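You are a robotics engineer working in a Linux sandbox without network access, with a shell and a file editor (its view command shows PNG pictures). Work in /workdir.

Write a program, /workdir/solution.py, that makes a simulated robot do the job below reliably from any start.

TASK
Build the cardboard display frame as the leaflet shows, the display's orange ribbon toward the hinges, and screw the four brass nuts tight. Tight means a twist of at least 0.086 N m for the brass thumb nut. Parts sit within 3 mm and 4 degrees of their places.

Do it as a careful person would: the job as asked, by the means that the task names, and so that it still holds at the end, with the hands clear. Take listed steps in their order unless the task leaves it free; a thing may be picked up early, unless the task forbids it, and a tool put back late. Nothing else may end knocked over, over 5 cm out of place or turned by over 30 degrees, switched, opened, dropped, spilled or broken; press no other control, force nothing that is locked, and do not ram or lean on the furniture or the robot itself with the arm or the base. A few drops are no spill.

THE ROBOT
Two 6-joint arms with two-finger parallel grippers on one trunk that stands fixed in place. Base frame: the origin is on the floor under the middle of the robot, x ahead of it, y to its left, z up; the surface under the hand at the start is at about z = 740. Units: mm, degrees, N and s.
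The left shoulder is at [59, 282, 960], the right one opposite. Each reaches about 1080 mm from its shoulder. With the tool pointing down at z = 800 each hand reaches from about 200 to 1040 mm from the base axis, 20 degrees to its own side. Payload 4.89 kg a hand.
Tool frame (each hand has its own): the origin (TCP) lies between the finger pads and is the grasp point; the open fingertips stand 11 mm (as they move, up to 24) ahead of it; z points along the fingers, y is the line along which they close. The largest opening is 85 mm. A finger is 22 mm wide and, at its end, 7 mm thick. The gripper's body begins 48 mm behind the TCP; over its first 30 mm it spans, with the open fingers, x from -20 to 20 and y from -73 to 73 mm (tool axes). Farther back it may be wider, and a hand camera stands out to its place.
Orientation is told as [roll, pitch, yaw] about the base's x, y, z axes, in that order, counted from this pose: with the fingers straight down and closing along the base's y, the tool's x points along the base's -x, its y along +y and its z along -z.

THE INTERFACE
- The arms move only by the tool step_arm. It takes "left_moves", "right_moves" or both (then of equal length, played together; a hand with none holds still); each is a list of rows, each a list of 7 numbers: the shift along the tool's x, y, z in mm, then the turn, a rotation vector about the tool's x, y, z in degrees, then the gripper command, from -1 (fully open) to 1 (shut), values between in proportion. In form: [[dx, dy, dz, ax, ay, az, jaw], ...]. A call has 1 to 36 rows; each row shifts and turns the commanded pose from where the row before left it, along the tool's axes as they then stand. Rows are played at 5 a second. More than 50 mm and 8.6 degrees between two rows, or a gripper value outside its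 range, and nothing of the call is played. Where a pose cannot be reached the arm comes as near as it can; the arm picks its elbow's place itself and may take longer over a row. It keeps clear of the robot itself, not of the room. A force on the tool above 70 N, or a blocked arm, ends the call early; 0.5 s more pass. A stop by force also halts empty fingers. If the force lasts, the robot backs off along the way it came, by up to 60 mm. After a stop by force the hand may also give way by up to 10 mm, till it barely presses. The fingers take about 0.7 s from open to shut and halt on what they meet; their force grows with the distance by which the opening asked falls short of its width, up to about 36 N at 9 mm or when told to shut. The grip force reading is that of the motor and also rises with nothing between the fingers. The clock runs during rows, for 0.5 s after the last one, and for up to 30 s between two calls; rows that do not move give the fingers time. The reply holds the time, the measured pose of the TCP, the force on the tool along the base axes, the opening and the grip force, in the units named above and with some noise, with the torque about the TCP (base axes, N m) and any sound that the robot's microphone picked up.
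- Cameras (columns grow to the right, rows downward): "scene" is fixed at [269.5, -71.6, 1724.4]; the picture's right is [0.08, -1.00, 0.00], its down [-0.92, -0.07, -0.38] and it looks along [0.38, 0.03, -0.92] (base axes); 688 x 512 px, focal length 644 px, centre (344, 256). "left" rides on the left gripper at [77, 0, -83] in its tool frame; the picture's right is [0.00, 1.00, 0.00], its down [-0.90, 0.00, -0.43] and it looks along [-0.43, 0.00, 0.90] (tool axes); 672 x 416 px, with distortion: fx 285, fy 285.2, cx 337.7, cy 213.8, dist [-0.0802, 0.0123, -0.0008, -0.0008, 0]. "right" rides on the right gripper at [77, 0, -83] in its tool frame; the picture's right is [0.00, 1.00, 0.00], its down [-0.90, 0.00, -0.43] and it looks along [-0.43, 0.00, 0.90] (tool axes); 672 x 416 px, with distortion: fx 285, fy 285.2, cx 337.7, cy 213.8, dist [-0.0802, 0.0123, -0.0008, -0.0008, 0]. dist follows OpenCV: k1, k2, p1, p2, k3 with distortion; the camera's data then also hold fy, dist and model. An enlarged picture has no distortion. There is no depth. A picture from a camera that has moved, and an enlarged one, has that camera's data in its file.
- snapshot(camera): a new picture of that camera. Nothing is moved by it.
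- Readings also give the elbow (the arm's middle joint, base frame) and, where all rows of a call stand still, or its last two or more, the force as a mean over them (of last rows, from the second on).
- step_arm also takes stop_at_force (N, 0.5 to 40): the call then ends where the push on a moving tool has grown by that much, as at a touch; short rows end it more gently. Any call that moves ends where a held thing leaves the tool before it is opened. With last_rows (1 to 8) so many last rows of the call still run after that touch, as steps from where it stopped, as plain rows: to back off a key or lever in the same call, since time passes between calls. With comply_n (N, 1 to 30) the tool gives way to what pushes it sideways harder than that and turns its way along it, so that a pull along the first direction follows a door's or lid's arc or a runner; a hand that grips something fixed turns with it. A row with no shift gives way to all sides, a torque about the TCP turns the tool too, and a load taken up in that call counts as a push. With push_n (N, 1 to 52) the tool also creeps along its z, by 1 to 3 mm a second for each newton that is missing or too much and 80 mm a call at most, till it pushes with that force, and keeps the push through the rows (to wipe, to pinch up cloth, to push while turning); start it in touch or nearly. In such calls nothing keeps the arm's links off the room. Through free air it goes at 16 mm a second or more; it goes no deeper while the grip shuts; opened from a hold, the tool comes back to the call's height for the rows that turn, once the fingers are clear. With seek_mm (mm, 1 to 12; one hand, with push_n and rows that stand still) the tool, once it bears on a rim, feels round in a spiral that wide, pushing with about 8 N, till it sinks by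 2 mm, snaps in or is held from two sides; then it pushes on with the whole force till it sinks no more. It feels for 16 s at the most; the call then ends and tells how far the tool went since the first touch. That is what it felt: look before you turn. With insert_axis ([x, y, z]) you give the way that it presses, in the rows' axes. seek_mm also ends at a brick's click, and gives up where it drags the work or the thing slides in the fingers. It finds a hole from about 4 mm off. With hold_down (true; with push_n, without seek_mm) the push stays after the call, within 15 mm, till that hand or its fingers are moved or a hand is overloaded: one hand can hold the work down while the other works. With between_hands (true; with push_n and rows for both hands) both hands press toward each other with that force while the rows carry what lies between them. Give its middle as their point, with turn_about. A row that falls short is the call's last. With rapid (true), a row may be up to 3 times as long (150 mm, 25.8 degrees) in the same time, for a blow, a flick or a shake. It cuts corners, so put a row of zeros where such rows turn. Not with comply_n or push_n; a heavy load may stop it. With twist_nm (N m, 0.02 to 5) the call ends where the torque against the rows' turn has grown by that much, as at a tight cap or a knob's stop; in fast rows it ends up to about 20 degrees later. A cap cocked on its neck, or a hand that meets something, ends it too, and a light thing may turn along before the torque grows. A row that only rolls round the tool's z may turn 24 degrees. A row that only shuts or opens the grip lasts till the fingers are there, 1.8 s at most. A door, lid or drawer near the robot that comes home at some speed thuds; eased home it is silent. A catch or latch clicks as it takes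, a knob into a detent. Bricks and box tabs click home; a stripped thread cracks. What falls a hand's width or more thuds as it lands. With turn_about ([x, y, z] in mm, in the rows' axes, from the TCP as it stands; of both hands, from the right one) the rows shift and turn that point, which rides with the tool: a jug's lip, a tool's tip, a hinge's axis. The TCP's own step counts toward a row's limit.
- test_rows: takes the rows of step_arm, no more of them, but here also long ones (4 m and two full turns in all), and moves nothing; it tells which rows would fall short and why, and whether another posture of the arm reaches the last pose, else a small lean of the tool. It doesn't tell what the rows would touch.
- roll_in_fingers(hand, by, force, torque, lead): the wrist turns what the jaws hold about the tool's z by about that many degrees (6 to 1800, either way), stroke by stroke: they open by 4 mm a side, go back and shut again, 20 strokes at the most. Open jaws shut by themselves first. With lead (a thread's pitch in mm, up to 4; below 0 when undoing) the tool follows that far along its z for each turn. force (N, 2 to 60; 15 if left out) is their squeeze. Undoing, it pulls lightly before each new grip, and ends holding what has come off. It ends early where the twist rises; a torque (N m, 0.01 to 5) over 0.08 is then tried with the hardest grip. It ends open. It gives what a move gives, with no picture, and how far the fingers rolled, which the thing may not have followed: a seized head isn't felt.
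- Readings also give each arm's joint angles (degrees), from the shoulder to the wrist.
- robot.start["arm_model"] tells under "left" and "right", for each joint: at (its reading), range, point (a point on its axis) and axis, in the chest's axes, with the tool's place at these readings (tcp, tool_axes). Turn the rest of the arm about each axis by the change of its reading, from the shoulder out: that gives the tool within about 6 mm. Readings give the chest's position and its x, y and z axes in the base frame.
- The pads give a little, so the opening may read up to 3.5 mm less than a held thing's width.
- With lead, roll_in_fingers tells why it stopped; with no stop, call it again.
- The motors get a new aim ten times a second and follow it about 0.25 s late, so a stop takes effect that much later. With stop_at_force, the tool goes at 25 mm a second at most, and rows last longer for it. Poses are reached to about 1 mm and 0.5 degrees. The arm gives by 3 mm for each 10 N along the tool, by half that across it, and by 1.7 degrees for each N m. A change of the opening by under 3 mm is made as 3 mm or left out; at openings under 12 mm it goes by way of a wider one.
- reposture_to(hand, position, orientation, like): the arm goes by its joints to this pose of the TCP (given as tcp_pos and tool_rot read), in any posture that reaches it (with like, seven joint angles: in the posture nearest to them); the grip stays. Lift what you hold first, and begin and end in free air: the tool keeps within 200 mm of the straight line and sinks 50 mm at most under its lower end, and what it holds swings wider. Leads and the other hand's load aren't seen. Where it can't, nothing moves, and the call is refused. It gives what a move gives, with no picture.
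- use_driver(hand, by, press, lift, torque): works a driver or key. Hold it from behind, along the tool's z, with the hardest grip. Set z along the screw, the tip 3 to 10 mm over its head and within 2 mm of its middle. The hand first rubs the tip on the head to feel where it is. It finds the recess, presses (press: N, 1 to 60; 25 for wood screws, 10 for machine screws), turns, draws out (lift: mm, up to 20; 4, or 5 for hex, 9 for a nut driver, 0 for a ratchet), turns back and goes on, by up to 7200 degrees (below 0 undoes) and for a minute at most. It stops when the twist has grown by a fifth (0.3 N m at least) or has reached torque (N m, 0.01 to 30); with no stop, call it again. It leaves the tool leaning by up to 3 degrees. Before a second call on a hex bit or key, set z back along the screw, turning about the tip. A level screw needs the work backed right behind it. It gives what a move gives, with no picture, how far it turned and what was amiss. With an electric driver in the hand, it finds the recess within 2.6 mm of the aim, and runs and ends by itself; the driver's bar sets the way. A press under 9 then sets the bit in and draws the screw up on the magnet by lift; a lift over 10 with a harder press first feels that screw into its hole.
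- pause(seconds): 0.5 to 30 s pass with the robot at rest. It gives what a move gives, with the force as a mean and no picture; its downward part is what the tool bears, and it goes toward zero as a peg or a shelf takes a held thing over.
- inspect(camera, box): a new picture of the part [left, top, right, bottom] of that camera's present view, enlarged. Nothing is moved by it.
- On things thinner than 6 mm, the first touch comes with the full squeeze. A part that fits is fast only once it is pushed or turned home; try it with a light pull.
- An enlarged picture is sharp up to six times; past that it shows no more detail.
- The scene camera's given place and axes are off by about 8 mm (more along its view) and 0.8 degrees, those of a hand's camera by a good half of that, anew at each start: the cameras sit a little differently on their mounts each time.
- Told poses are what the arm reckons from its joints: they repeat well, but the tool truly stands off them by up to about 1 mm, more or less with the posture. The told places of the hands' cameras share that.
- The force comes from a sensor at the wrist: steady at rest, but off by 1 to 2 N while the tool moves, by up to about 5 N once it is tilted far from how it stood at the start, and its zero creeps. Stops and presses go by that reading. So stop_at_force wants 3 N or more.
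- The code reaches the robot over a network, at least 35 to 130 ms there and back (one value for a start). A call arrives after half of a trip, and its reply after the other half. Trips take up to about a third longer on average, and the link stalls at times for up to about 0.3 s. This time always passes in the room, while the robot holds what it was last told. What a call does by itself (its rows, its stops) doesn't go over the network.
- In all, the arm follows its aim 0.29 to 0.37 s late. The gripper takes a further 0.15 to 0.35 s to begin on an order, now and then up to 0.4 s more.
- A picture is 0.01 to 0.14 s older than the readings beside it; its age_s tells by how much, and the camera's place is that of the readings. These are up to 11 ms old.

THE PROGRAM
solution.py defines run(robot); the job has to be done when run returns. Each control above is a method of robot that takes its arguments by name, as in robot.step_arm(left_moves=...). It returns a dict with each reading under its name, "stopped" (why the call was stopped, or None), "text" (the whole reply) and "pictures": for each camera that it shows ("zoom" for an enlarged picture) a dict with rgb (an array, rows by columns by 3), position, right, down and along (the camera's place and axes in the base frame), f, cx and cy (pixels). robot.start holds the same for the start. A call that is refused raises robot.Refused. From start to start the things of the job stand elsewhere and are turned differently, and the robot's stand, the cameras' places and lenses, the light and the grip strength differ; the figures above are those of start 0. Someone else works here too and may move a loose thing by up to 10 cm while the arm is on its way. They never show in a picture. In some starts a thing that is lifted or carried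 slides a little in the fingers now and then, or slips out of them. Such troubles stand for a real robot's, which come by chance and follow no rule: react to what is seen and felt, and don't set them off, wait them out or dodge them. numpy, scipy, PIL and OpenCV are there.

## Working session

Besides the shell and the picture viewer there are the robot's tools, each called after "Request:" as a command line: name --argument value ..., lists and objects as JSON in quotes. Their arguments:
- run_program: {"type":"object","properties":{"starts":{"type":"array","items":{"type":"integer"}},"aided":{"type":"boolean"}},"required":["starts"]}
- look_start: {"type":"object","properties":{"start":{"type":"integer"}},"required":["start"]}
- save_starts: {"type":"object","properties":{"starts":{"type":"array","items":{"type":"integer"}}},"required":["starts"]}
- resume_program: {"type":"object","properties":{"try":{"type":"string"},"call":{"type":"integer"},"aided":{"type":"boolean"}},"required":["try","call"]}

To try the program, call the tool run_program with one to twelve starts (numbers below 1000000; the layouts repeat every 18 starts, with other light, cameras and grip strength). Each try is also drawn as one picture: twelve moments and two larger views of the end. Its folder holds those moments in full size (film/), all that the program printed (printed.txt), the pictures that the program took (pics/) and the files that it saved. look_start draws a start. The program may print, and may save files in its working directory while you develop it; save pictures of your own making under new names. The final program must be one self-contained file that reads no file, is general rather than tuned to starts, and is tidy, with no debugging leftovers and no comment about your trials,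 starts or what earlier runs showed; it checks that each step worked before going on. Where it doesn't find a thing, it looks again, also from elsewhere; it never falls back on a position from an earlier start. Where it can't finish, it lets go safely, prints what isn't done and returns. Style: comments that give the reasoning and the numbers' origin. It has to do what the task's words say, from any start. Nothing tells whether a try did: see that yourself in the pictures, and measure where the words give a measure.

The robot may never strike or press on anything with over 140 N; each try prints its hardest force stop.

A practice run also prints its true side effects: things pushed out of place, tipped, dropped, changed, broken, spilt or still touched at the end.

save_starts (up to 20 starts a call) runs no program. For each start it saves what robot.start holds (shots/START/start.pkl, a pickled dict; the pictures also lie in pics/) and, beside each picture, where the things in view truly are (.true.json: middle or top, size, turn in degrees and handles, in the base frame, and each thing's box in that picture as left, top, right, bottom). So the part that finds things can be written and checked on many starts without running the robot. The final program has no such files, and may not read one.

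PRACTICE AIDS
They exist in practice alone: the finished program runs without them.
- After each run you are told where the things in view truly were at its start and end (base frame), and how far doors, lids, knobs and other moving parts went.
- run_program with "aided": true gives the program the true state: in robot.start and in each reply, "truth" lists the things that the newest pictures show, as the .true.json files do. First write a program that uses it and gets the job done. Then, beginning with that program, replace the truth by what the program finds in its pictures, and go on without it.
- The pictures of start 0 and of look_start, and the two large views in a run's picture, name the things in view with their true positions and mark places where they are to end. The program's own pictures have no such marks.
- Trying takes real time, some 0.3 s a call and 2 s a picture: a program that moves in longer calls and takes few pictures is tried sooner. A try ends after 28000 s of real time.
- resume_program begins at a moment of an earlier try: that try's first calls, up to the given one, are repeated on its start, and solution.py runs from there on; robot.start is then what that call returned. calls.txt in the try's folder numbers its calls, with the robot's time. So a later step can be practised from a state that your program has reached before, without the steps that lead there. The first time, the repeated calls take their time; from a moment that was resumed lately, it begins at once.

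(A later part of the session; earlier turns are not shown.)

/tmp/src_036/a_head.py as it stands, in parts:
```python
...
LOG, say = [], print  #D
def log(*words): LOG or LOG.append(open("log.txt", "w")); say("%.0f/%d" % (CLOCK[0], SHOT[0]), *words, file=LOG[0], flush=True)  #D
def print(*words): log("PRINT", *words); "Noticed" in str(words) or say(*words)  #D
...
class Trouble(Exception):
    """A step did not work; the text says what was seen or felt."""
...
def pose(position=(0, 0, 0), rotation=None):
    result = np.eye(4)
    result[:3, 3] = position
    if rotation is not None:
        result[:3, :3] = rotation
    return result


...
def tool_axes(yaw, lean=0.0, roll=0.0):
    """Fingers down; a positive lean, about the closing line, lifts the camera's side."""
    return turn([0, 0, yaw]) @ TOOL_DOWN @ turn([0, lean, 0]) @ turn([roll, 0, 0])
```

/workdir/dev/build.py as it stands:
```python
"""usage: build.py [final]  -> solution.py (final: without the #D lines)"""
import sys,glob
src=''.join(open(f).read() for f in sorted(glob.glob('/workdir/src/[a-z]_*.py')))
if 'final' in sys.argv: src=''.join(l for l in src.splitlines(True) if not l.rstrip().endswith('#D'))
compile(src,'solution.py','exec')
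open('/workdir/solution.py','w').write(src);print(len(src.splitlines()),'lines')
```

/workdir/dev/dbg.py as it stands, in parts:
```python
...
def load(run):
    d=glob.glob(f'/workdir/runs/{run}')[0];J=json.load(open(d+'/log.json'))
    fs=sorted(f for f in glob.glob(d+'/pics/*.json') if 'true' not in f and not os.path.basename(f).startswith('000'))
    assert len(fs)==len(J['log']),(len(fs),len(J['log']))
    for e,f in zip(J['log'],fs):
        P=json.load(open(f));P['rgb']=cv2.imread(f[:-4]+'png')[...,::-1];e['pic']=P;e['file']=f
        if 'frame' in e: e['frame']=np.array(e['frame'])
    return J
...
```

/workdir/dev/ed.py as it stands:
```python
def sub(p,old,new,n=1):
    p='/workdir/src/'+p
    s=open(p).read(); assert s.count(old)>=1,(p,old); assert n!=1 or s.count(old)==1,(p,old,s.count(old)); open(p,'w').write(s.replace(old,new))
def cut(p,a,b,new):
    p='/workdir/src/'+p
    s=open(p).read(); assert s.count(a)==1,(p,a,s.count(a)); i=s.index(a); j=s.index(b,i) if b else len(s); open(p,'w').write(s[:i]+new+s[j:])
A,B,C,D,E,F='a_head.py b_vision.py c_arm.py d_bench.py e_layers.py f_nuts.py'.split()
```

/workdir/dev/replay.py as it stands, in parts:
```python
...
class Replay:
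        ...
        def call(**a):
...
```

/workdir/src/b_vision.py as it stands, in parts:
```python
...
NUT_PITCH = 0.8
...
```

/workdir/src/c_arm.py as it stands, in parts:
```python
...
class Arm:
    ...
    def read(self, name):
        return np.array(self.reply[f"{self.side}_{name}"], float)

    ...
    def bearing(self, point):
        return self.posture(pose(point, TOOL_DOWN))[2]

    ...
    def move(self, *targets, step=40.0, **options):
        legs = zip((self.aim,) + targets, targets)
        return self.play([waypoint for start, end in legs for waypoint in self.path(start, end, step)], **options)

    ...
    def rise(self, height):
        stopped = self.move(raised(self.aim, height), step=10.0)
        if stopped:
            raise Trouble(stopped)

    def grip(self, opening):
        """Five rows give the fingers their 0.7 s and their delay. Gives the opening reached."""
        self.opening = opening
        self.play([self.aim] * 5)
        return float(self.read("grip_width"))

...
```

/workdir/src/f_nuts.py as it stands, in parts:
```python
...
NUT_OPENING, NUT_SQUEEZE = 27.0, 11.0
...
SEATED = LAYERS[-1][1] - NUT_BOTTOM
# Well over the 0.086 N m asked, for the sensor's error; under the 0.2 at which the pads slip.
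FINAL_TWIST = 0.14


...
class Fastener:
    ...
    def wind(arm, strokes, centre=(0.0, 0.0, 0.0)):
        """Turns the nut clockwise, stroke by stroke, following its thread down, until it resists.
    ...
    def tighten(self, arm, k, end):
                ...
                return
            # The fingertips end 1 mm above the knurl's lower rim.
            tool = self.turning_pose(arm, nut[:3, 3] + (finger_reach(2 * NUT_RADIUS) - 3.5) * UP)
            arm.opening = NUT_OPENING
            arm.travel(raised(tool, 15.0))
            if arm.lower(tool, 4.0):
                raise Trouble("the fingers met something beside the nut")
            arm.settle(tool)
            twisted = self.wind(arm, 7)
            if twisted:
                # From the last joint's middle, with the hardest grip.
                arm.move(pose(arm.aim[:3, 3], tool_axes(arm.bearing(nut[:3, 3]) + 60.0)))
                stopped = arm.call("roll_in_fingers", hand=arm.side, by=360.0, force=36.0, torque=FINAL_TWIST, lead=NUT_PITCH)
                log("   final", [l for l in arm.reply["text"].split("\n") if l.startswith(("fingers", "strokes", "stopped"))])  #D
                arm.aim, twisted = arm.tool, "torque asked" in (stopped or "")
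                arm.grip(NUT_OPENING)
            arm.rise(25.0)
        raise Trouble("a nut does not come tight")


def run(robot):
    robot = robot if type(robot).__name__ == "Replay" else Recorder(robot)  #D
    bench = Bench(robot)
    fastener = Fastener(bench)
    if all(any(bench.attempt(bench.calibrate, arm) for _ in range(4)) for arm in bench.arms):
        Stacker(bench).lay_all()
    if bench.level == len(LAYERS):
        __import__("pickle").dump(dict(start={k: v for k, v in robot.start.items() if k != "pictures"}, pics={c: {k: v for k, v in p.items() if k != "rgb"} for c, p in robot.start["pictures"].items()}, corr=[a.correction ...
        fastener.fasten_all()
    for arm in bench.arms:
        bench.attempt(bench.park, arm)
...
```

```bash
cd /workdir; for d in runs/03[13679]*; do echo "$(basename $d): $(grep 'final' $d/log.txt | sed -E "s/.*rolled: ([0-9]+).0', 'strokes: ([0-9]+)'(.*)/\1\/\2\3/; s/, 'stopped.*//; s/\]/!/" | tr '\n' ' ') | grip $(grep 'nut held' $d/log.txt | awk '{print $NF}' | head -6 | tr '\n' ' ') | stop tq $(grep -A1 'torque grew' $d/log.txt | grep stroke | sed -E 's/.*\[[^]]* +(-?[0-9.]+) *\] [0-9.]+$/\1/' | head -4| tr '\n' ' ')"; done
```

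```text
031_start1: 26/2 28/2 360/6! 1/2 251/5  | grip 20.4 19.6 20.1 20.3 20.2 20.4  | stop tq -0.07 -0.07 -0.06 -0.11 
031_start10: 16/2 36/2  | grip 19.2 19.0 18.5 20.1 19.4 20.6  | stop tq -0.06 -0.03 
031_start102: 40/2 68/2  | grip 18.5 18.5 18.2 17.8 16.1 16.4  | stop tq -0.05 -0.04 
031_start103: 36/2 16/2 40/2 16/2  | grip 18.0 18.2 19.4 19.4 19.8 19.7  | stop tq 0.02 -0.1 -0.06 -0.11 
031_start107: 16/2 30/2 36/2 26/2  | grip 19.7 19.3 19.3 19.0 18.9 19.7  | stop tq -0.11 -0.09 -0.09 -0.06 
031_start6: 16/2 41/2 36/2 26/2 30/2  | grip 19.3 19.0 19.3 19.1 19.0 19.2  | stop tq -0.07 -0.07 0. -0.02 
033_start107: 26/2 1/2 1/2 16/2  | grip 18.9 19.5 19.1 18.7 19.3 18.8  | stop tq -0.07 -0.11 -0.11 -0.08 
033_start199: 29/2 43/2 26/2 8/2  | grip 17.7 17.6 18.8 18.2 16.4 16.5  | stop tq -0.11 -0.08 -0.06 -0.05 
033_start207: 36/2 19/2 16/2 26/2  | grip 19.5 19.0 20.9 21.4 21.2 21.7  | stop tq -0.07 -0.09 0.03 -0.01 
036_start216: 1/2 12/2 46/2 36/2  | grip 17.4 17.8 16.9 17.7 17.9 16.8  | stop tq -0.03 -0.08 -0.01 -0.04 
036_start218: 36/2 7/2 36/2 16/2  | grip 17.9 18.0 17.2 17.7 17.6 20.3  | stop tq -0.01 -0.05 0.06 -0.04 
036_start219: 211/4 237/4 40/2 211/4  | grip 20.8 21.0 20.9 20.9 20.9 20.6  | stop tq -0.07 -0.03 -0.08 -0.04 
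036_start220: 36/2 9/2 0/2 8/2  | grip 16.3 16.6 16.8 17.1 16.5 16.6  | stop tq 0.01 -0.09 -0.04 -0.06 
036_start221: 0/2 19/2 26/2 211/4  | grip 16.2 17.1 16.4 16.6 16.2 16.8  | stop tq 0.04 -0.02 0. 0.03 
036_start222: 26/2 16/2 1/2 26/2  | grip 24.6 24.6 24.8 25.2 24.9 24.8  | stop tq -0.01 -0.11 -0.1 -0.06 
036_start223: 26/2 1/2 26/2 9/2  | grip 16.8 17.0 17.7 17.6 17.7 16.8  | stop tq -0.06 -0.02 -0.06 -0.07 
036_start224: 0/2 8/2 11/2 0/2  | grip 21.4 22.3 23.0 22.5 19.0 19.3  | stop tq -0.06 -0.03 -0.08 -0.13 
036_start226: 36/2 16/2 26/2 0/2  | grip 15.6 15.3 17.4 17.9 17.0 17.5  | stop tq -0.04 0. -0.02 -0.09 
036_start227: 17/2 17/2 27/2 16/2  | grip 16.5 16.5 17.5 16.7 17.8 17.7  | stop tq -0.06 -0.05 -0.07 -0.09 
037_start217: 8/2 26/2 26/2 36/2  | grip 18.5 18.1 18.5 18.2 17.1 17.7  | stop tq -0.08 -0.07 -0.05 0.03 
037_start225: 47/2 9/2 62/3 42/2  | grip 18.4 18.4 19.2 19.2 19.8 20.5  | stop tq -0.04 -0.04 -0.04 -0.06 
037_start228: 16/2 1/2 38/2 16/2  | grip 24.7 24.6 26.5 26.9 26.8 27.0  | stop tq -0.06 -0.09 -0.02 -0.04 
037_start229: 16/2 16/2 26/2 28/2  | grip 17.8 17.9 18.5 18.5 17.6 17.8  | stop tq -0.08 -0.08 -0.08 -0.06 
037_start230: 1/2 9/2 1/2 1/2  | grip 19.0 19.9 19.8 19.7 20.0 19.0  | stop tq -0.06 -0.05 -0.04 -0.1 
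037_start231: 9/2 16/2 313/5 20/2  | grip 18.5 18.3 20.3 20.4 18.9 18.7  | stop tq -0.07 -0.07 -0.08 -0.07 
037_start232: 360/6! 360/4! 244/5 360/4! 360/4! 360/6! 360/6! 239/5 360/5! 360/3! 360/3! 360/4! 360/8! 360/3! 298/5 360/3! 360/4! 360/5! 360/4! 360/6! 66/2  | grip 21.0 21.0 21.1 20.5 20.7 20.7  | stop tq -0.11 -0.03 0.02 -0.03 
037_start233: 8/2 26/2 36/2 8/2  | grip 20.5 20.3 21.0 21.1 19.2 19.0  | stop tq -0.05 -0.01 -0.05 -0.02 
```

```bash
cd /workdir; cat dev/res.py; cat dev/exp.py; sed -n 640,655p runs/037_start232/calls.txt | cut -c1-200
```

```text
"""usage: res.py run [exp.py] -> solution.py that resumes the nut phase of that run; prints the call number"""
import sys,pickle,glob,numpy as np
d=glob.glob(f'/workdir/runs/{sys.argv[1]}')[0]
S=pickle.load(open(d+'/state.pkl','rb'))
def conv(x):
    if isinstance(x,dict): return {k:conv(v) for k,v in x.items() if k not in('rgb','text','truth')}
    if isinstance(x,np.ndarray): return x.tolist()
    if isinstance(x,(list,tuple)): return [conv(v) for v in x]
    if isinstance(x,np.generic): return x.item()
    return x
src=''.join(open(f).read() for f in sorted(glob.glob('/workdir/src/[a-z]_*.py'))).replace('def run(robot):','def full_run(robot):')
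src+='\nSTATE='+repr(conv(S))+'''
class Shim:
    def __init__(s,robot):
        s._r=robot;s.start=dict(STATE['start'])
        s.start['pictures']={c:dict(p,rgb=np.zeros((512,688,3) if c=='scene' else (416,672,3),np.uint8)) for c,p in STATE['pics'].items()}
    def __getattr__(s,k): return getattr(s._r,k)
def resumed(robot):
    bench=Bench(Shim(robot));rep=robot.pause(seconds=0.5)
    for a,c in zip(bench.arms,STATE['corr']):
        a.reply=rep;a.aim=a.tool;a.opening=float(np.clip(a.read('grip_width'),0,85));a.correction=np.array(c)
    bench.room.plate=np.array(STATE['plate']);bench.room.ground=np.array(STATE['ground'],np.float32);bench.level=6
    return bench
def run(robot):
    bench=resumed(robot);f=Fastener(bench);f.fasten_all()
    for arm in bench.arms: bench.attempt(bench.park,arm)
    log("end");print("tight",f.tight)
'''
if len(sys.argv)>2: src+=open(sys.argv[2]).read()
compile(src,'solution.py','exec');open('/workdir/solution.py','w').write(src)
L=[l.split() for l in open(d+'/calls.txt') if l[0].isdigit()]
print(S['t'],[l for l in L if abs(float(l[1])-S['t'])<2])
"""usage: exp.py file.py -> solution.py = library (without run) + experiment"""
import sys,glob
src=''.join(open(f).read() for f in sorted(glob.glob('/workdir/src/[a-z]_*.py')))
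src=src.replace('def run(robot):','def full_run(robot):')+'\n\n'+open(sys.argv[1]).read()
compile(src,'solution.py','exec');open('/workdir/solution.py','w').write(src)
640 782.9 s step_arm
641 785.0 s step_arm
642 788.5 s step_arm
643 791.3 s step_arm
644 795.2 s step_arm
645 797.4 s step_arm
646 800.9 s step_arm
647 803.8 s step_arm
648 808.1 s step_arm
649 810.6 s step_arm
650 816.0 s step_arm
651 861.9 s roll_in_fingers
652 863.7 s step_arm
653 865.0 s step_arm
654 867.3 s step_arm
655 868.4 s pause
```

```bash
cd /workdir; cat > /tmp/x1.py <<'E'
def run(robot):
    def step(rows,**k):
        r=robot.step_arm(right_moves=rows,**k); return r
    def show(tag,r): say(tag,r['t'],'tq',r['right_wrist_torque'],'F',r['right_wrist_force'],'rot',r['right_tool_rot'],'w',r['right_grip_width'],r['right_grip_force'],r['stopped'] and r['stopped'][:60])
    r=robot.pause(seconds=1); show('zero',r); say(r['text'])
    r=step([[0,0,0,0,0,0,1]]*8); show('shut',r)
    for i in range(14):
        r=step([[0,0,0,0,0,3,1]]+[[0,0,0,0,0,0,1]]*2); show('turn %d'%(3*i+3),r)
    for i in range(4):
        r=step([[0,0,0,0,0,3,1]]*8); show('run',r)
    r=step([[0,0,0,0,0,0,0.36]]*6); show('open',r)
E
python dev/exp.py /tmp/x1.py
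```

```text
(no output)
```

Request:
resume_program --try "037_start232" --call 650

```text
start 232: the program ran to its end; ended at 851 s after 21 calls; force stops 0; side effects: frame sheet is still touched; picture: runs/038_start232/film.png
truly, at the start (base frame, mm): oak back plate middle [629.0, 11.0, 756.0], turned -46.0 degrees; brown spacer sheet middle [429.0, 59.0, 754.0], turned -45.0 degrees; brown spacer sheet middle [755.0, -136.0, 754.0], turned -51.0 degrees; white frame sheet middle [670.0, -206.0, 754.0], turned -52.0 degrees; white frame sheet middle [509.0, 135.0, 754.0], turned -45.0 degrees; green bezel sheet middle [588.0, 211.0, 754.0], turned -46.0 degrees; display panel middle [764.0, 66.0, 747.0], turned -38.0 degrees; brass thumb nut middle [413.0, -28.0, 746.0], turned -114.0 degrees; brass thumb nut middle [489.0, -89.0, 746.0], turned -112.0 degrees; brass thumb nut middle [835.0, -58.0, 746.0], turned 152.0 degrees; brass thumb nut middle [519.0, 1.0, 746.0], turned -152.0 degrees; frame leaflet middle [804.0, 238.0, 873.0], turned -45.0 degrees; peg strip middle [552.0, -78.0, 747.0], turned -45.0 degrees; sheet rest middle [712.0, -171.0, 746.0], turned -50.0 degrees; sheet rest middle [509.0, 135.0, 746.0], turned -46.0 degrees; mailer left inner wall middle [839.0, -308.0, 741.0], turned to 0.0 degrees (shut 90.0, open 0.0)
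truly, at the end (base frame, mm): oak back plate middle [631.0, 10.0, 756.0], turned -48.0 degrees; brown spacer sheet middle [625.0, 4.0, 752.0], turned -48.0 degrees; brown spacer sheet middle [625.0, 4.0, 749.0], turned -48.0 degrees; white frame sheet middle [625.0, 4.0, 760.0], turned -48.0 degrees; white frame sheet middle [625.0, 4.0, 756.0], turned -48.0 degrees; green bezel sheet middle [625.0, 4.0, 763.0], turned -48.0 degrees; display panel middle [625.0, 4.0, 754.0], turned -47.0 degrees; brass thumb nut middle [556.0, 34.0, 774.0], turned 77.0 degrees; brass thumb nut middle [693.0, -25.0, 771.0], turned 5.0 degrees; brass thumb nut middle [602.0, 75.0, 774.0], turned -31.0 degrees; brass thumb nut middle [647.0, -67.0, 774.0], turned 8.0 degrees; sheet rest middle [509.0, 135.0, 746.0], turned -46.0 degrees; peg strip middle [552.0, -78.0, 747.0], turned -45.0 degrees; sheet rest middle [712.0, -171.0, 746.0], turned -50.0 degrees; frame leaflet middle [804.0, 238.0, 873.0], turned -45.0 degrees; computer box middle [902.0, -209.0, 748.0], turned -42.0 degrees
truly, parts that move: mailer left inner wall turns from 90 (shut) to 0 (open) degrees: 0 at the start, 0 to 0 on the way, 0 at the end; door turns from 0 (shut) to 100 (open) degrees: 0 at the start, 0 to 0 on the way, 0 at the end; mailer left wall top turns from 90 (shut) to 0 (open) degrees: 0 at the start, 0 to 0 on the way, 0 at the end; mailer left outer wall turns from 90 (shut) to 0 (open) degrees: -0 at the start, -0 to -0 on the way, -0 at the end; mailer left lid wing turns from 90 (shut) to 0 (open) degrees: 0 at the start, 0 to 0 on the way, 0 at the end
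ft_still pressing with: 10
left_wrist_torque: [-0.12, -0.15, 0.08]
left_grip_width: 0.0
left_grip_force: 17.0
left_joint angles: [12.9, 42.3, 0.0, 126.9, 209.3, 66.0, 64.0]
left_elbow: [336.9, 349.0, 1273.9]
right_tcp_pos: [693.3, -25.5, 793.3]
right_tool_rot: [0.1, -0.1, 81.9]
right_wrist_force: [-0.3, -0.5, 0.5]
right_mean force: [0.04, -0.69, 0.43]
right_wrist_torque: [0.09, -0.01, -0.03]
right_grip_width: 26.8
right_grip_force: 0.0
right_joint angles: [21.5, 46.5, 0.0, 77.2, 123.6, 89.8, -60.3]
right_elbow: [344.3, -299.9, 1253.1]
chest position: [-0.2, -0.2, 960.0]
chest axes: [[1.0, 0.0, 0.0002], [0.0, 1.0, 0.0], [-0.0002, 0.0, 1.0]]
shut 820.2 tq [0.14, 0.01, -0.04] F [1.5, -1.7, 0.3] rot [0.1, -0.1, 81.8] w 15.6 21.0 None
turn 3 821.6 tq [0.15, 0.03, -0.01] F [1.1, -0.4, 2.6] rot [0.0, -0.1, 78.8] w 15.6 20.4 None
turn 6 822.9 tq [0.14, -0.05, 0.02] F [0.2, -1.3, 0.0] rot [0.0, -0.1, 75.9] w 15.6 20.8 None
turn 9 824.2 tq [-0.01, 0.01, 0.02] F [0.5, 0.0, 0.2] rot [-0.1, -0.1, 73.2] w 15.6 21.1 None
turn 12 825.6 tq [0.08, 0.03, 0.0] F [0.9, -0.8, 0.2] rot [-0.1, -0.1, 70.1] w 15.6 20.9 None
turn 15 826.9 tq [0.08, 0.02, 0.0] F [0.8, -0.9, 0.5] rot [-0.2, -0.1, 67.1] w 15.6 21.0 None
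turn 18 828.2 tq [0.1, 0.15, 0.01] F [-2.2, -1.4, 2.4] rot [0.0, 0.0, 64.0] w 15.6 21.2 None
turn 21 829.6 tq [0.1, 0.1, 0.03] F [1.1, -1.2, 0.0] rot [0.0, 0.0, 60.9] w 15.6 20.5 None
turn 24 830.9 tq [0.17, 0.11, 0.04] F [1.1, -1.5, 2.3] rot [0.0, 0.0, 57.9] w 15.6 20.5 None
turn 27 832.2 tq [0.02, 0.05, 0.03] F [1.0, -0.8, 0.5] rot [-0.1, 0.0, 54.9] w 15.6 21.1 None
turn 30 833.6 tq [0.18, 0.05, 0.02] F [1.3, -2.1, 1.5] rot [-0.1, 0.0, 51.9] w 15.6 20.6 None
turn 33 834.9 tq [0.1, 0.1, 0.04] F [1.4, -1.6, 0.3] rot [-0.2, 0.0, 49.2] w 16.0 20.5 None
turn 36 836.2 tq [0.07, 0.06, 0.03] F [2.2, -1.4, 2.0] rot [0.1, 0.1, 45.9] w 16.0 20.7 None
turn 39 837.6 tq [0.06, 0.05, 0.02] F [1.0, -1.2, 0.3] rot [0.1, 0.1, 43.1] w 16.0 21.1 None
turn 42 838.9 tq [0.1, 0.1, 0.04] F [2.6, -3.0, 0.4] rot [-0.1, 0.1, 40.2] w 16.0 20.6 None
run 841.2 tq [0.11, 0.07, 0.07] F [3.3, -3.9, 0.6] rot [-0.1, -0.1, 16.0] w 16.0 21.0 None
run 843.6 tq [0.06, 0.14, 0.07] F [1.6, -3.4, 0.2] rot [-0.1, 0.0, -8.0] w 15.6 21.3 None
run 845.9 tq [0.13, 0.12, 0.02] F [0.6, -0.5, -0.2] rot [0.0, 0.1, -32.0] w 15.6 20.2 None
run 848.2 tq [0.09, 0.05, 0.03] F [0.2, -2.9, 0.9] rot [-0.1, 0.1, -56.1] w 16.0 21.2 None
open 850.6 tq [0.13, 0.08, -0.02] F [0.4, -0.8, 0.6] rot [-0.1, 0.1, -56.1] w 27.2 0.0 None
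```

```bash
cd /workdir; python - <<'E'
import pickle,glob,numpy as np
for d in sorted(glob.glob('runs/03[1367]*')):
    rec=[]
    with open(d+'/replies.pkl','rb') as f:
        try:
            while 1: rec.append(pickle.load(f))
        except EOFError: pass
    out=''
    for h in ('left','right'):
        W=np.array([[r[h+'_grip_width'],r[h+'_grip_force']] for n,a,r in rec if h+'_grip_width' in r])
        for lo,hi in ((-1,1),(15,16.5),(47,49),(77,79)):
            s=(W[:,0]>lo)&(W[:,0]<hi)&(W[:,1]>5)
            out+=' %5.1f'%(np.median(W[s,1]) if s.any() else 0)
        out+=' |'
    rolled=[r['fingers rolled'] for n,a,r in rec if n=='roll_in_fingers']
    print(d[5:].ljust(14),out,[int(x) for x in rolled][:5])
E
```

```text
031_start1       15.5  19.8   0.0  18.9 |  15.6  19.8  19.1  18.8 | [26, 28, 360, 1, 251]
031_start10      25.7  19.0  17.9  18.2 |  25.4  20.4   0.0  18.1 | [16, 36]
031_start102     22.5   0.0  16.3  18.3 |  20.2  17.9   0.0  18.2 | [40, 68]
031_start103     24.9  19.9  17.4  17.5 |  24.9  19.5   0.0  17.5 | [36, 16, 40, 16]
031_start107     26.6  19.1  18.6  18.6 |  19.2  19.1   0.0  18.6 | [16, 30, 36, 26]
031_start6       25.4  19.1  18.8  18.4 |  25.4  19.1   0.0  18.0 | [16, 41, 36, 26, 30]
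033_start107     26.4  19.0  19.0  18.9 |  23.5  19.1   0.0  18.8 | [26, 1, 1, 16]
033_start199     19.5  17.3  17.6  17.7 |  21.0  17.0   0.0  17.7 | [29, 43, 26, 8]
033_start207     30.0  20.7  16.9  16.8 |  35.3  21.2   0.0   0.0 | [36, 19, 16, 26]
036_start216     22.8  18.5   0.0  17.4 |  23.0  18.4  17.4   0.0 | [1, 12, 46, 36]
036_start218     28.9  17.4   0.0  17.0 |  28.0  17.6  17.4  17.6 | [36, 7, 36, 16]
036_start219     17.0  20.8  19.8  19.8 |  16.9  20.8   0.0  19.8 | [211, 237, 40, 211]
036_start220     20.9  17.0  17.7  17.8 |  20.9  16.8   0.0  17.8 | [36, 9, 0, 8]
036_start221     13.6  16.5  19.0  18.8 |  20.2  16.2   0.0  18.9 | [0, 19, 26, 211]
036_start222     34.6  24.4  16.6  20.5 |  34.5  24.6   0.0  16.6 | [26, 16, 1, 26]
036_start223     14.7  17.3  17.8  17.3 |  21.7  17.2   0.0  17.0 | [26, 1, 26, 9]
036_start224     31.2  22.5  18.4  19.0 |  31.2  22.3   0.0  18.3 | [0, 8, 11, 0]
036_start226     18.0  17.3  17.7  17.9 |  21.6  17.4   0.0  17.7 | [36, 16, 26, 0]
036_start227     20.9  16.8  17.8  17.6 |  20.6  17.1   0.0   0.0 | [17, 17, 27, 16]
037_start217     31.6  18.1  16.8  16.7 |  34.7  17.8   0.0  16.9 | [8, 26, 26, 36]
037_start225     18.5  18.6  18.0  17.8 |  16.4  18.6   0.0   0.0 | [47, 9, 62, 42]
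037_start228     33.6  25.3  19.8  20.3 |  32.4  25.4   0.0  20.4 | [16, 1, 38, 16]
037_start229     21.0  17.6  16.7  18.5 |  22.5  17.9   0.0  18.3 | [16, 16, 26, 28]
037_start230     27.3  19.7  18.9  19.1 |  27.3  19.6   0.0  19.0 | [1, 9, 1, 1]
037_start231     18.5  18.9  18.1  17.9 |  16.7  19.0   0.0  17.9 | [9, 16, 313, 20]
037_start232     17.0  20.9  19.9  19.8 |  16.1  20.8  20.1  19.9 | [360, 360, 244, 360, 360]
037_start233     25.2  20.6  18.0  17.8 |  24.1  20.3   0.0  17.9 | [8, 26, 36, 8]
```

```bash
cd /workdir; grep -n roll_in runs/037_start228/calls.txt; cat > /tmp/x1.py <<'E'
def run(robot):
    def step(rows,**k): return robot.step_arm(right_moves=rows,**k)
    def tq(n,j):
        rs=[robot.pause(seconds=0.5) for _ in range(n)]
        return [r['right_wrist_torque'][2] for r in rs]
    z=tq(6,0); zero=np.mean(z); say('zero',z)
    r=step([[0,0,0,0,0,0,1]]*8); say('shut',r['right_grip_force'],r['right_tool_rot'])
    r=step([[0,0,0,0,0,-6,1]]*15); say('back',r['right_wrist_torque'][2]-zero,r['right_tool_rot'])
    for i in range(28):
        r=step([[0,0,0,0,0,5,1]]); say(5*i+5-90,r['right_tool_rot'][2],np.round(np.array([r['right_wrist_torque'][2]]+tq(2,1))-zero,2))
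    r=step([[0,0,0,0,0,0,0.36]]*6)
E
python dev/exp.py /tmp/x1.py
```

```text
539:539 693.1 s roll_in_fingers
582:582 786.0 s roll_in_fingers
634:634 903.6 s roll_in_fingers
677:677 1002.1 s roll_in_fingers
```

Request:
resume_program --try "037_start228" --call 538

```text
start 228: the program ran to its end; ended at 780 s after 93 calls; force stops 0; side effects: frame sheet is still touched; picture: runs/039_start228/film.png
truly, at the start (base frame, mm): oak back plate middle [656.0, 16.0, 756.0], turned -43.0 degrees; brown spacer sheet middle [474.0, 84.0, 754.0], turned -43.0 degrees; brown spacer sheet middle [873.0, 0.0, 754.0], turned -41.0 degrees; white frame sheet middle [803.0, -85.0, 754.0], turned -42.0 degrees; white frame sheet middle [551.0, 162.0, 754.0], turned -44.0 degrees; green bezel sheet middle [668.0, 215.0, 753.0], turned -36.0 degrees; display panel middle [735.0, 140.0, 747.0], turned -41.0 degrees; brass thumb nut middle [683.0, -210.0, 746.0], turned -168.0 degrees; brass thumb nut middle [764.0, -193.0, 746.0], turned 86.0 degrees; brass thumb nut middle [522.0, -117.0, 746.0], turned -45.0 degrees; brass thumb nut middle [661.0, -138.0, 746.0], turned 111.0 degrees; sheet rest middle [551.0, 162.0, 746.0], turned -45.0 degrees; frame leaflet middle [909.0, 242.0, 873.0], turned -46.0 degrees; peg strip middle [587.0, -42.0, 747.0], turned -45.0 degrees; mailer left inner wall middle [874.0, -273.0, 741.0], turned to 0.0 degrees (shut 90.0, open 0.0); mailer left wall top middle [898.0, -297.0, 741.0], turned to 0.0 degrees (shut 90.0, open 0.0)
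truly, at the end (base frame, mm): oak back plate middle [657.0, 16.0, 756.0], turned -43.0 degrees; brown spacer sheet middle [652.0, 11.0, 752.0], turned -43.0 degrees; brown spacer sheet middle [652.0, 11.0, 749.0], turned -43.0 degrees; white frame sheet middle [651.0, 10.0, 760.0], turned -43.0 degrees; white frame sheet middle [651.0, 10.0, 756.0], turned -43.0 degrees; green bezel sheet middle [651.0, 10.0, 763.0], turned -43.0 degrees; display panel middle [652.0, 11.0, 754.0], turned -43.0 degrees; brass thumb nut middle [722.0, -13.0, 771.0], turned -42.0 degrees; brass thumb nut middle [580.0, 34.0, 774.0], turned 8.0 degrees; brass thumb nut middle [680.0, -58.0, 774.0], turned 150.0 degrees; brass thumb nut middle [623.0, 80.0, 774.0], turned -26.0 degrees; sheet rest middle [552.0, 162.0, 746.0], turned -45.0 degrees; peg strip middle [587.0, -42.0, 747.0], turned -45.0 degrees; sheet rest middle [838.0, -43.0, 746.0], turned -40.0 degrees; computer box middle [938.0, -174.0, 748.0], turned -42.0 degrees; jumper box middle [1001.0, -114.0, 748.0], turned -49.0 degrees
truly, parts that move: mailer left inner wall turns from 90 (shut) to 0 (open) degrees: 0 at the start, 0 to 0 on the way, 0 at the end; mailer left wall top turns from 90 (shut) to 0 (open) degrees: 0 at the start, 0 to 0 on the way, 0 at the end; mailer left outer wall turns from 90 (shut) to 0 (open) degrees: -0 at the start, -0 to -0 on the way, -0 at the end
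zero [-0.01, -0.01, -0.01, -0.01, -0.01, -0.01]
shut 41.7 [0.2, -0.2, 82.4]
back 0.0 [0.2, -0.1, 172.3]
-85 167.3 [ 0.01 -0.01 -0.01]
-80 162.3 [ 0.02  0.   -0.01]
-75 157.3 [0.01 0.01 0.01]
-70 152.2 [0.02 0.   0.  ]
-65 147.1 [ 0.02 -0.01 -0.01]
-60 142.2 [ 0.02 -0.01  0.  ]
-55 137.3 [ 0.02 -0.01  0.  ]
-50 132.3 [ 0.02  0.   -0.01]
-45 127.3 [ 0.01 -0.02 -0.02]
-40 122.3 [ 0.01 -0.01 -0.02]
-35 117.2 [ 0.01 -0.01 -0.01]
-30 112.2 [0.02 0.02 0.01]
-25 107.3 [ 0.03 -0.01 -0.01]
-20 102.4 [0.02 0.   0.  ]
-15 97.2 [0.05 0.   0.01]
-10 92.4 [0.05 0.01 0.01]
-5 87.4 [0.04 0.02 0.02]
0 82.2 [0.06 0.01 0.01]
5 77.4 [0.04 0.02 0.01]
10 72.1 [0.07 0.03 0.03]
15 67.3 [0.06 0.02 0.01]
20 62.4 [0.06 0.03 0.02]
25 57.2 [ 0.07  0.   -0.01]
30 52.2 [0.06 0.03 0.02]
35 47.6 [0.08 0.05 0.04]
40 42.4 [0.09 0.05 0.05]
45 37.4 [0.09 0.06 0.05]
50 32.3 [0.12 0.06 0.06]
```

```bash
cd /workdir; cat > /tmp/x1.py <<'E'
T=0.05
def run(robot):
    def step(rows,**k): return robot.step_arm(right_moves=rows,**k)
    r=step([[0,0,0,0,0,0,1]]*8); say('shut',r['right_grip_force'],r['right_tool_rot'])
    r=step([[0,0,0,0,0,-12,1]]*8); say('back',r['right_tool_rot'])
    r=robot.pause(seconds=1)
    r=step([[0,0,0,0,0,5,1]]*36,twist_nm=T); say(T,r['stopped'],r['right_tool_rot'])
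    r=step([[0,0,0,0,0,0,0.36]]*6)
E
python dev/exp.py /tmp/x1.py
```

```text
(no output)
```

Request:
resume_program --try "037_start228" --call 538

```text
start 228: the program ran to its end; ended at 692 s after 5 calls; force stops 0; side effects: frame sheet is still touched; picture: runs/040_start228/film.png
truly, at the start (base frame, mm): oak back plate middle [656.0, 16.0, 756.0], turned -43.0 degrees; brown spacer sheet middle [474.0, 84.0, 754.0], turned -43.0 degrees; brown spacer sheet middle [873.0, 0.0, 754.0], turned -41.0 degrees; white frame sheet middle [803.0, -85.0, 754.0], turned -42.0 degrees; white frame sheet middle [551.0, 162.0, 754.0], turned -44.0 degrees; green bezel sheet middle [668.0, 215.0, 753.0], turned -36.0 degrees; display panel middle [735.0, 140.0, 747.0], turned -41.0 degrees; brass thumb nut middle [683.0, -210.0, 746.0], turned -168.0 degrees; brass thumb nut middle [764.0, -193.0, 746.0], turned 86.0 degrees; brass thumb nut middle [522.0, -117.0, 746.0], turned -45.0 degrees; brass thumb nut middle [661.0, -138.0, 746.0], turned 111.0 degrees; sheet rest middle [551.0, 162.0, 746.0], turned -45.0 degrees; frame leaflet middle [909.0, 242.0, 873.0], turned -46.0 degrees; peg strip middle [587.0, -42.0, 747.0], turned -45.0 degrees; mailer left inner wall middle [874.0, -273.0, 741.0], turned to 0.0 degrees (shut 90.0, open 0.0); mailer left wall top middle [898.0, -297.0, 741.0], turned to 0.0 degrees (shut 90.0, open 0.0)
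truly, at the end (base frame, mm): oak back plate middle [658.0, 17.0, 756.0], turned -42.0 degrees; brown spacer sheet middle [653.0, 11.0, 752.0], turned -42.0 degrees; brown spacer sheet middle [653.0, 11.0, 749.0], turned -42.0 degrees; white frame sheet middle [652.0, 10.0, 760.0], turned -42.0 degrees; white frame sheet middle [652.0, 10.0, 756.0], turned -42.0 degrees; green bezel sheet middle [653.0, 10.0, 763.0], turned -42.0 degrees; display panel middle [653.0, 11.0, 754.0], turned -42.0 degrees; brass thumb nut middle [723.0, -12.0, 771.0], turned 9.0 degrees; brass thumb nut middle [581.0, 34.0, 774.0], turned 8.0 degrees; brass thumb nut middle [682.0, -58.0, 774.0], turned 151.0 degrees; brass thumb nut middle [623.0, 80.0, 774.0], turned -25.0 degrees; sheet rest middle [552.0, 162.0, 746.0], turned -45.0 degrees; peg strip middle [587.0, -42.0, 747.0], turned -45.0 degrees; sheet rest middle [838.0, -43.0, 746.0], turned -40.0 degrees; computer box middle [938.0, -174.0, 748.0], turned -42.0 degrees; jumper box middle [1001.0, -114.0, 748.0], turned -49.0 degrees
truly, parts that move: mailer left inner wall turns from 90 (shut) to 0 (open) degrees: 0 at the start, 0 to 0 on the way, 0 at the end; mailer left wall top turns from 90 (shut) to 0 (open) degrees: 0 at the start, 0 to 0 on the way, 0 at the end
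shut 41.4 [0.2, -0.2, 82.0]
back [0.1, -0.1, 178.4]
0.05 stopped in row 17 (right hand): the torque grew by the amount asked; the commanded pose is now the measured one [0.0, -0.1, 97.4]
```

Request:
resume_program --try "037_start232" --call 650

```text
start 232: the program ran to its end; ended at 831 s after 5 calls; force stops 0; side effects: frame sheet is still touched; picture: runs/041_start232/film.png
truly, at the start (base frame, mm): oak back plate middle [629.0, 11.0, 756.0], turned -46.0 degrees; brown spacer sheet middle [429.0, 59.0, 754.0], turned -45.0 degrees; brown spacer sheet middle [755.0, -136.0, 754.0], turned -51.0 degrees; white frame sheet middle [670.0, -206.0, 754.0], turned -52.0 degrees; white frame sheet middle [509.0, 135.0, 754.0], turned -45.0 degrees; green bezel sheet middle [588.0, 211.0, 754.0], turned -46.0 degrees; display panel middle [764.0, 66.0, 747.0], turned -38.0 degrees; brass thumb nut middle [413.0, -28.0, 746.0], turned -114.0 degrees; brass thumb nut middle [489.0, -89.0, 746.0], turned -112.0 degrees; brass thumb nut middle [835.0, -58.0, 746.0], turned 152.0 degrees; brass thumb nut middle [519.0, 1.0, 746.0], turned -152.0 degrees; frame leaflet middle [804.0, 238.0, 873.0], turned -45.0 degrees; peg strip middle [552.0, -78.0, 747.0], turned -45.0 degrees; sheet rest middle [712.0, -171.0, 746.0], turned -50.0 degrees; sheet rest middle [509.0, 135.0, 746.0], turned -46.0 degrees; mailer left inner wall middle [839.0, -308.0, 741.0], turned to 0.0 degrees (shut 90.0, open 0.0)
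truly, at the end (base frame, mm): oak back plate middle [631.0, 9.0, 756.0], turned -48.0 degrees; brown spacer sheet middle [625.0, 4.0, 752.0], turned -48.0 degrees; brown spacer sheet middle [625.0, 4.0, 749.0], turned -48.0 degrees; white frame sheet middle [625.0, 3.0, 760.0], turned -48.0 degrees; white frame sheet middle [625.0, 3.0, 756.0], turned -48.0 degrees; green bezel sheet middle [625.0, 3.0, 763.0], turned -48.0 degrees; display panel middle [625.0, 3.0, 754.0], turned -48.0 degrees; brass thumb nut middle [556.0, 34.0, 774.0], turned 77.0 degrees; brass thumb nut middle [693.0, -26.0, 771.0], turned 48.0 degrees; brass thumb nut middle [602.0, 75.0, 774.0], turned -31.0 degrees; brass thumb nut middle [647.0, -67.0, 774.0], turned 8.0 degrees; sheet rest middle [509.0, 135.0, 746.0], turned -46.0 degrees; peg strip middle [552.0, -78.0, 747.0], turned -45.0 degrees; sheet rest middle [712.0, -171.0, 746.0], turned -50.0 degrees; frame leaflet middle [804.0, 238.0, 873.0], turned -45.0 degrees; computer box middle [902.0, -209.0, 748.0], turned -42.0 degrees
truly, parts that move: mailer left inner wall turns from 90 (shut) to 0 (open) degrees: 0 at the start, 0 to 0 on the way, 0 at the end
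shut 20.9 [0.1, -0.1, 81.9]
back [0.0, -0.1, 178.1]
0.05 stopped in row 18 (right hand): the torque grew by the amount asked; the commanded pose is now the measured one [-0.1, -0.1, 93.6]
```

```bash
cd /workdir; sed -i 's/^T=0.05/T=0.09/' /tmp/x1.py; python dev/exp.py /tmp/x1.py
```

```text
(no output)
```

Request:
resume_program --try "037_start228" --call 538

```text
start 228: the program ran to its end; ended at 693 s after 5 calls; force stops 0; side effects: frame sheet is still touched; picture: runs/042_start228/film.png
truly, at the start (base frame, mm): oak back plate middle [656.0, 16.0, 756.0], turned -43.0 degrees; brown spacer sheet middle [474.0, 84.0, 754.0], turned -43.0 degrees; brown spacer sheet middle [873.0, 0.0, 754.0], turned -41.0 degrees; white frame sheet middle [803.0, -85.0, 754.0], turned -42.0 degrees; white frame sheet middle [551.0, 162.0, 754.0], turned -44.0 degrees; green bezel sheet middle [668.0, 215.0, 753.0], turned -36.0 degrees; display panel middle [735.0, 140.0, 747.0], turned -41.0 degrees; brass thumb nut middle [683.0, -210.0, 746.0], turned -168.0 degrees; brass thumb nut middle [764.0, -193.0, 746.0], turned 86.0 degrees; brass thumb nut middle [522.0, -117.0, 746.0], turned -45.0 degrees; brass thumb nut middle [661.0, -138.0, 746.0], turned 111.0 degrees; sheet rest middle [551.0, 162.0, 746.0], turned -45.0 degrees; frame leaflet middle [909.0, 242.0, 873.0], turned -46.0 degrees; peg strip middle [587.0, -42.0, 747.0], turned -45.0 degrees; mailer left inner wall middle [874.0, -273.0, 741.0], turned to 0.0 degrees (shut 90.0, open 0.0); mailer left wall top middle [898.0, -297.0, 741.0], turned to 0.0 degrees (shut 90.0, open 0.0)
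truly, at the end (base frame, mm): oak back plate middle [657.0, 17.0, 756.0], turned -43.0 degrees; brown spacer sheet middle [653.0, 11.0, 752.0], turned -42.0 degrees; brown spacer sheet middle [653.0, 11.0, 749.0], turned -42.0 degrees; white frame sheet middle [652.0, 10.0, 760.0], turned -42.0 degrees; white frame sheet middle [652.0, 10.0, 756.0], turned -42.0 degrees; green bezel sheet middle [652.0, 10.0, 763.0], turned -42.0 degrees; display panel middle [653.0, 11.0, 754.0], turned -42.0 degrees; brass thumb nut middle [723.0, -12.0, 771.0], turned -8.0 degrees; brass thumb nut middle [581.0, 34.0, 774.0], turned 8.0 degrees; brass thumb nut middle [681.0, -58.0, 774.0], turned 151.0 degrees; brass thumb nut middle [623.0, 80.0, 774.0], turned -25.0 degrees; sheet rest middle [552.0, 162.0, 746.0], turned -45.0 degrees; peg strip middle [587.0, -42.0, 747.0], turned -45.0 degrees; sheet rest middle [838.0, -43.0, 746.0], turned -40.0 degrees; computer box middle [938.0, -174.0, 748.0], turned -42.0 degrees; jumper box middle [1001.0, -114.0, 748.0], turned -49.0 degrees
truly, parts that move: mailer left inner wall turns from 90 (shut) to 0 (open) degrees: 0 at the start, 0 to 0 on the way, 0 at the end; mailer left wall top turns from 90 (shut) to 0 (open) degrees: 0 at the start, 0 to 0 on the way, 0 at the end
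shut 41.4 [0.2, -0.2, 82.0]
back [0.1, -0.1, 178.4]
0.09 stopped in row 22 (right hand): the torque grew by the amount asked; the commanded pose is now the measured one [0.0, -0.1, 79.8]
```

Request:
resume_program --try "037_start232" --call 650

```text
start 232: the program ran to its end; ended at 831 s after 5 calls; force stops 0; side effects: frame sheet is still touched; picture: runs/043_start232/film.png
truly, at the start (base frame, mm): oak back plate middle [629.0, 11.0, 756.0], turned -46.0 degrees; brown spacer sheet middle [429.0, 59.0, 754.0], turned -45.0 degrees; brown spacer sheet middle [755.0, -136.0, 754.0], turned -51.0 degrees; white frame sheet middle [670.0, -206.0, 754.0], turned -52.0 degrees; white frame sheet middle [509.0, 135.0, 754.0], turned -45.0 degrees; green bezel sheet middle [588.0, 211.0, 754.0], turned -46.0 degrees; display panel middle [764.0, 66.0, 747.0], turned -38.0 degrees; brass thumb nut middle [413.0, -28.0, 746.0], turned -114.0 degrees; brass thumb nut middle [489.0, -89.0, 746.0], turned -112.0 degrees; brass thumb nut middle [835.0, -58.0, 746.0], turned 152.0 degrees; brass thumb nut middle [519.0, 1.0, 746.0], turned -152.0 degrees; frame leaflet middle [804.0, 238.0, 873.0], turned -45.0 degrees; peg strip middle [552.0, -78.0, 747.0], turned -45.0 degrees; sheet rest middle [712.0, -171.0, 746.0], turned -50.0 degrees; sheet rest middle [509.0, 135.0, 746.0], turned -46.0 degrees; mailer left inner wall middle [839.0, -308.0, 741.0], turned to 0.0 degrees (shut 90.0, open 0.0)
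truly, at the end (base frame, mm): oak back plate middle [630.0, 9.0, 756.0], turned -48.0 degrees; brown spacer sheet middle [625.0, 3.0, 752.0], turned -48.0 degrees; brown spacer sheet middle [625.0, 4.0, 749.0], turned -48.0 degrees; white frame sheet middle [624.0, 3.0, 760.0], turned -48.0 degrees; white frame sheet middle [625.0, 3.0, 756.0], turned -48.0 degrees; green bezel sheet middle [625.0, 3.0, 763.0], turned -48.0 degrees; display panel middle [625.0, 3.0, 754.0], turned -48.0 degrees; brass thumb nut middle [556.0, 34.0, 774.0], turned 77.0 degrees; brass thumb nut middle [693.0, -26.0, 771.0], turned 34.0 degrees; brass thumb nut middle [602.0, 75.0, 774.0], turned -31.0 degrees; brass thumb nut middle [647.0, -67.0, 774.0], turned 8.0 degrees; sheet rest middle [509.0, 135.0, 746.0], turned -46.0 degrees; peg strip middle [552.0, -78.0, 747.0], turned -45.0 degrees; sheet rest middle [712.0, -171.0, 746.0], turned -50.0 degrees; frame leaflet middle [804.0, 238.0, 873.0], turned -45.0 degrees; computer box middle [902.0, -209.0, 748.0], turned -42.0 degrees
truly, parts that move: mailer left inner wall turns from 90 (shut) to 0 (open) degrees: 0 at the start, 0 to 0 on the way, 0 at the end
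shut 20.9 [0.1, -0.1, 81.9]
back [0.0, -0.1, 178.1]
0.09 stopped in row 21 (right hand): the torque grew by the amount asked; the commanded pose is now the measured one [0.0, 0.0, 78.2]
```

```bash
cd /workdir; cat > /tmp/e1.py <<'E'
exec(open('/workdir/dev/ed.py').read())
sub(F,'''# Well over the 0.086 N m asked, for the sensor's error; under the 0.2 at which the pads slip.
FINAL_TWIST = 0.14
''','''# Twists to reach (N m), and the turn allowed for each. The first is well over the 0.086 asked, for
# the sensor's error. A weak grip slips just short of it, and then has to show the second.
FINAL_TWISTS = ((0.14, 240.0), (0.10, 120.0))
''')
cut(F,'            twisted = self.wind(arm, 7)\n','        raise Trouble("a nut does not come tight")','''            twisted = self.wind(arm, 7) and any(self.twist(arm, *final) for final in FINAL_TWISTS)
            arm.rise(25.0)
''')
sub(F,'''        raise Trouble("a nut does not come tight")
''','''        raise Trouble("a nut does not come tight")

    @staticmethod
    def twist(arm, torque, turn_by):
        """From the last joint's middle, with the hardest grip. Tells whether the torque was felt."""
        arm.move(pose(arm.aim[:3, 3], tool_axes(arm.bearing(arm.aim[:3, 3]) + 60.0)))
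        stopped = arm.call("roll_in_fingers", hand=arm.side, by=turn_by, force=36.0, torque=torque, lead=NUT_PITCH)
        log("   final", [l for l in arm.reply["text"].split("\\n") if l.startswith(("fingers", "strokes", "stopped"))])  #D
        arm.aim = arm.tool
        arm.grip(NUT_OPENING)
        return "torque asked" in (stopped or "")
''')
E
python /tmp/e1.py;  python dev/build.py; python dev/names.py | grep -v "unused local"; awk -F'[/ ]' '$1>=262 && $1<=362' runs/037_start217/log.txt | grep -v "outline\|joint" | cut -c1-190; echo;  awk -F'[/ ]' '$1>=205 && $1<=310' runs/037_start232/log.txt | grep -v "outline\|joint" | cut -c1-190
```

```text
1809 lines
unused globals {'run'}
max line 138
270/88 plate left [661.03  30.04 747.22] yaw -27.69 tilt 0.01 share 0.72
273/89 sighted white frame [529.73 162.98 755.61] yaw 136.09 tilt 0.23
276/90       follow share 0.93
276/90    over left [529.87 162.89 756.02] yaw 136.10 tilt 0.07 grasp [-0.    0.    5.73] yaw -0.00 tilt 180.00
285/91       follow share 0.96
285/91    held [-0.09  0.    6.85] yaw 0.22 tilt 179.93 w 78.5 16.3 sharp-rough [0. 0. 0.] [0. 0. 0.]
289/92    near studs [ 0.19 -0.12  0.  ] share 1.00
289/92    stop left 290.6 stopped in row 1 (left hand): the held thing left the tool; the commanded pose is now the measured one [ 0.7 -0.2  0.1]
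292/93       follow share 0.36
292/93 PRINT Noticed: the white frame is not in the hand as it was.
292/93 TROUBLE in bring
301/96 check white frame [[1.3, -7.77, 16.12], [0.25, -7.78, 16.49], [-0.11, -5.6, -4.61], [-1.17, -5.61, -4.24]] False
301/96 PRINT The white frame lies amiss on the stack.
304/97       follow share 0.55
304/97    over left [658.22  23.93 767.67] yaw 153.16 tilt 7.33 grasp [-0.    0.    5.73] yaw -0.00 tilt 180.00
312/98       follow share 0.34
312/98 PRINT Noticed: the white frame is not in the hand as it was.
312/98 TROUBLE in check
317/98    stop left 319.7 stopped in row 9 (left hand): the force on the tool changed by as much as was asked; the commanded pose now li [0.  0.2 0.4]
328/101 check white frame [[2.41, -7.87, 14.05], [1.53, -7.88, 14.08], [2.4, -6.14, 14.17], [1.52, -6.15, 14.2]] False
328/101 PRINT The white frame lies amiss on the stack.
330/102       follow share 0.85
330/102    over left [659.53  23.16 775.87] yaw 153.00 tilt 0.14 grasp [-0.    0.    5.73] yaw -0.00 tilt 180.00
339/103       follow share 0.94
339/103    held [-0.02  0.01  5.11] yaw 0.00 tilt 179.47 w 77.9 16.3 sharp-rough [0. 0. 0.] [0. 0. 0.]
341/104    near studs [0.18 0.02 0.  ] share 1.00
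343/105       follow share 0.93
343/107    held [ 0.01 -0.02  5.23] yaw -0.02 tilt 179.50 w 77.9 16.8 sharp-rough [ 0.04  0.02 -0.08] [-0.03  0.02  0.02]
348/107    hover [[-0.14, -0.16], [-0.42, -0.16], [-0.14, 0.39], [-0.42, 0.39]]
349/107    lowered: touched False short -0.5 entered 9.7 [[-0.23, -0.43], [-0.5, -0.43], [-0.23, 0.12], [-0.51, 0.12]]
355/112 plate left [661.24  30.1  747.32] yaw -27.69 tilt 0.01 share 0.77
355/112 check white frame [[0.52, 0.03, -0.07], [0.47, 0.03, -0.01], [0.52, 0.13, -0.08], [0.47, 0.13, -0.01]] True
359/121 overview plate [673.82  35.23 749.8 ] yaw -26.77 tilt 0.10
359/121 survey {'brown spacer': [], 'display': [], 'white frame': [], 'green bezel': [array([618., 247.])]}

207/71    hover [[-0.39, 0.39], [-0.21, 0.39], [-0.39, -0.06], [-0.21, -0.06]]
208/71    lowered: touched False short 1.3 entered 25.2 [[-0.6, 0.32], [-0.42, 0.32], [-0.6, -0.13], [-0.42, -0.13]]
211/72       follow share 0.97
211/74    held [ 0.59  0.04 13.98] yaw -179.89 tilt 179.98 w 48.1 20.1 sharp-rough [-0.13 -0.03  0.3 ] [-0.01  0.07 -0.03]
214/74    hover [[-0.6, 0.16], [-0.43, 0.16], [-0.6, -0.27], [-0.43, -0.27]]
215/74    lowered: touched False short 1.4 entered 25.1 [[-0.81, 0.12], [-0.64, 0.12], [-0.81, -0.31], [-0.64, -0.31]]
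218/75       follow share 0.98
218/77    held [ 0.58  0.04 14.  ] yaw -179.89 tilt 179.97 w 48.1 19.9 sharp-rough [-0.13 -0.02  0.27] [-0.12  0.06 -0.04]
220/77    hover [[-0.66, -0.05], [-0.49, -0.05], [-0.66, -0.48], [-0.49, -0.48]]
221/77    lowered: touched False short 1.2 entered 25.3 [[-0.95, 0.25], [-0.78, 0.25], [-0.95, -0.17], [-0.78, -0.17]]
224/78       follow share 0.96
224/80    held [ 0.6   0.04 13.98] yaw -179.90 tilt 179.98 w 48.1 20.2 sharp-rough [-0.13 -0.03  0.29] [-0.07  0.06 -0.03]
227/80    hover [[0.39, 0.15], [0.55, 0.15], [0.39, -0.25], [0.55, -0.25]]
227/80    stop left 228.4 stopped in row 4 (left hand): the force on the tool changed by as much as was asked; the commanded pose now li [ 0.4 -0.2 -0.6]
228/80    lowered: touched True short 4.6 entered 21.9 [[0.39, -0.03], [0.55, -0.03], [0.39, -0.43], [0.55, -0.43]]
230/80 PRINT Noticed: the display does not go down into its place.
230/80 TROUBLE in bring
236/80    stop left 239.2 stopped in row 9 (left hand): the force on the tool changed by as much as was asked; the commanded pose now li [ 0.5 -0.2  0.8]
266/83 check: absent display
270/92 overview plate [636.91   8.37 743.11] yaw -46.05 tilt 0.08
270/92 survey {'brown spacer': [], 'display': [array([781.,  69.])], 'white frame': [array([523., 139.]), array([ 685., -203.])], 'green bezel': [array([603., 215.])]}
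280/95 plate right [623.93   4.72 746.64] yaw -45.61 tilt 0.01 share 0.88
283/96 sighted display [764.97  65.36 753.65] yaw -38.02 tilt 0.18
286/97       follow share 0.96
286/97    over right [764.74  65.41 753.95] yaw -38.02 tilt 0.07 grasp [ 0.   0.  14.5] yaw 180.00 tilt 180.00
296/98       follow share 0.92
296/98    held [-1.16  0.03 14.61] yaw -179.84 tilt 179.83 w 48.1 20.2 sharp-rough [0. 0. 0.] [0. 0. 0.]
300/99    near studs [ 0.36 -0.12  0.  ] share 0.96
302/100       follow share 0.92
302/102    held [-1.11 -0.02 14.57] yaw -179.82 tilt 179.81 w 48.1 19.9 sharp-rough [-0.03 -0.04  0.05] [ 0.04 -0.01 -0.01]
307/102    hover [[-0.51, -0.36], [-0.79, -0.36], [-0.51, 0.34], [-0.79, 0.34]]
309/102    lowered: touched False short 0.9 entered 25.6 [[-0.57, -0.11], [-0.77, -0.11], [-0.57, 0.38], [-0.77, 0.38]]
```

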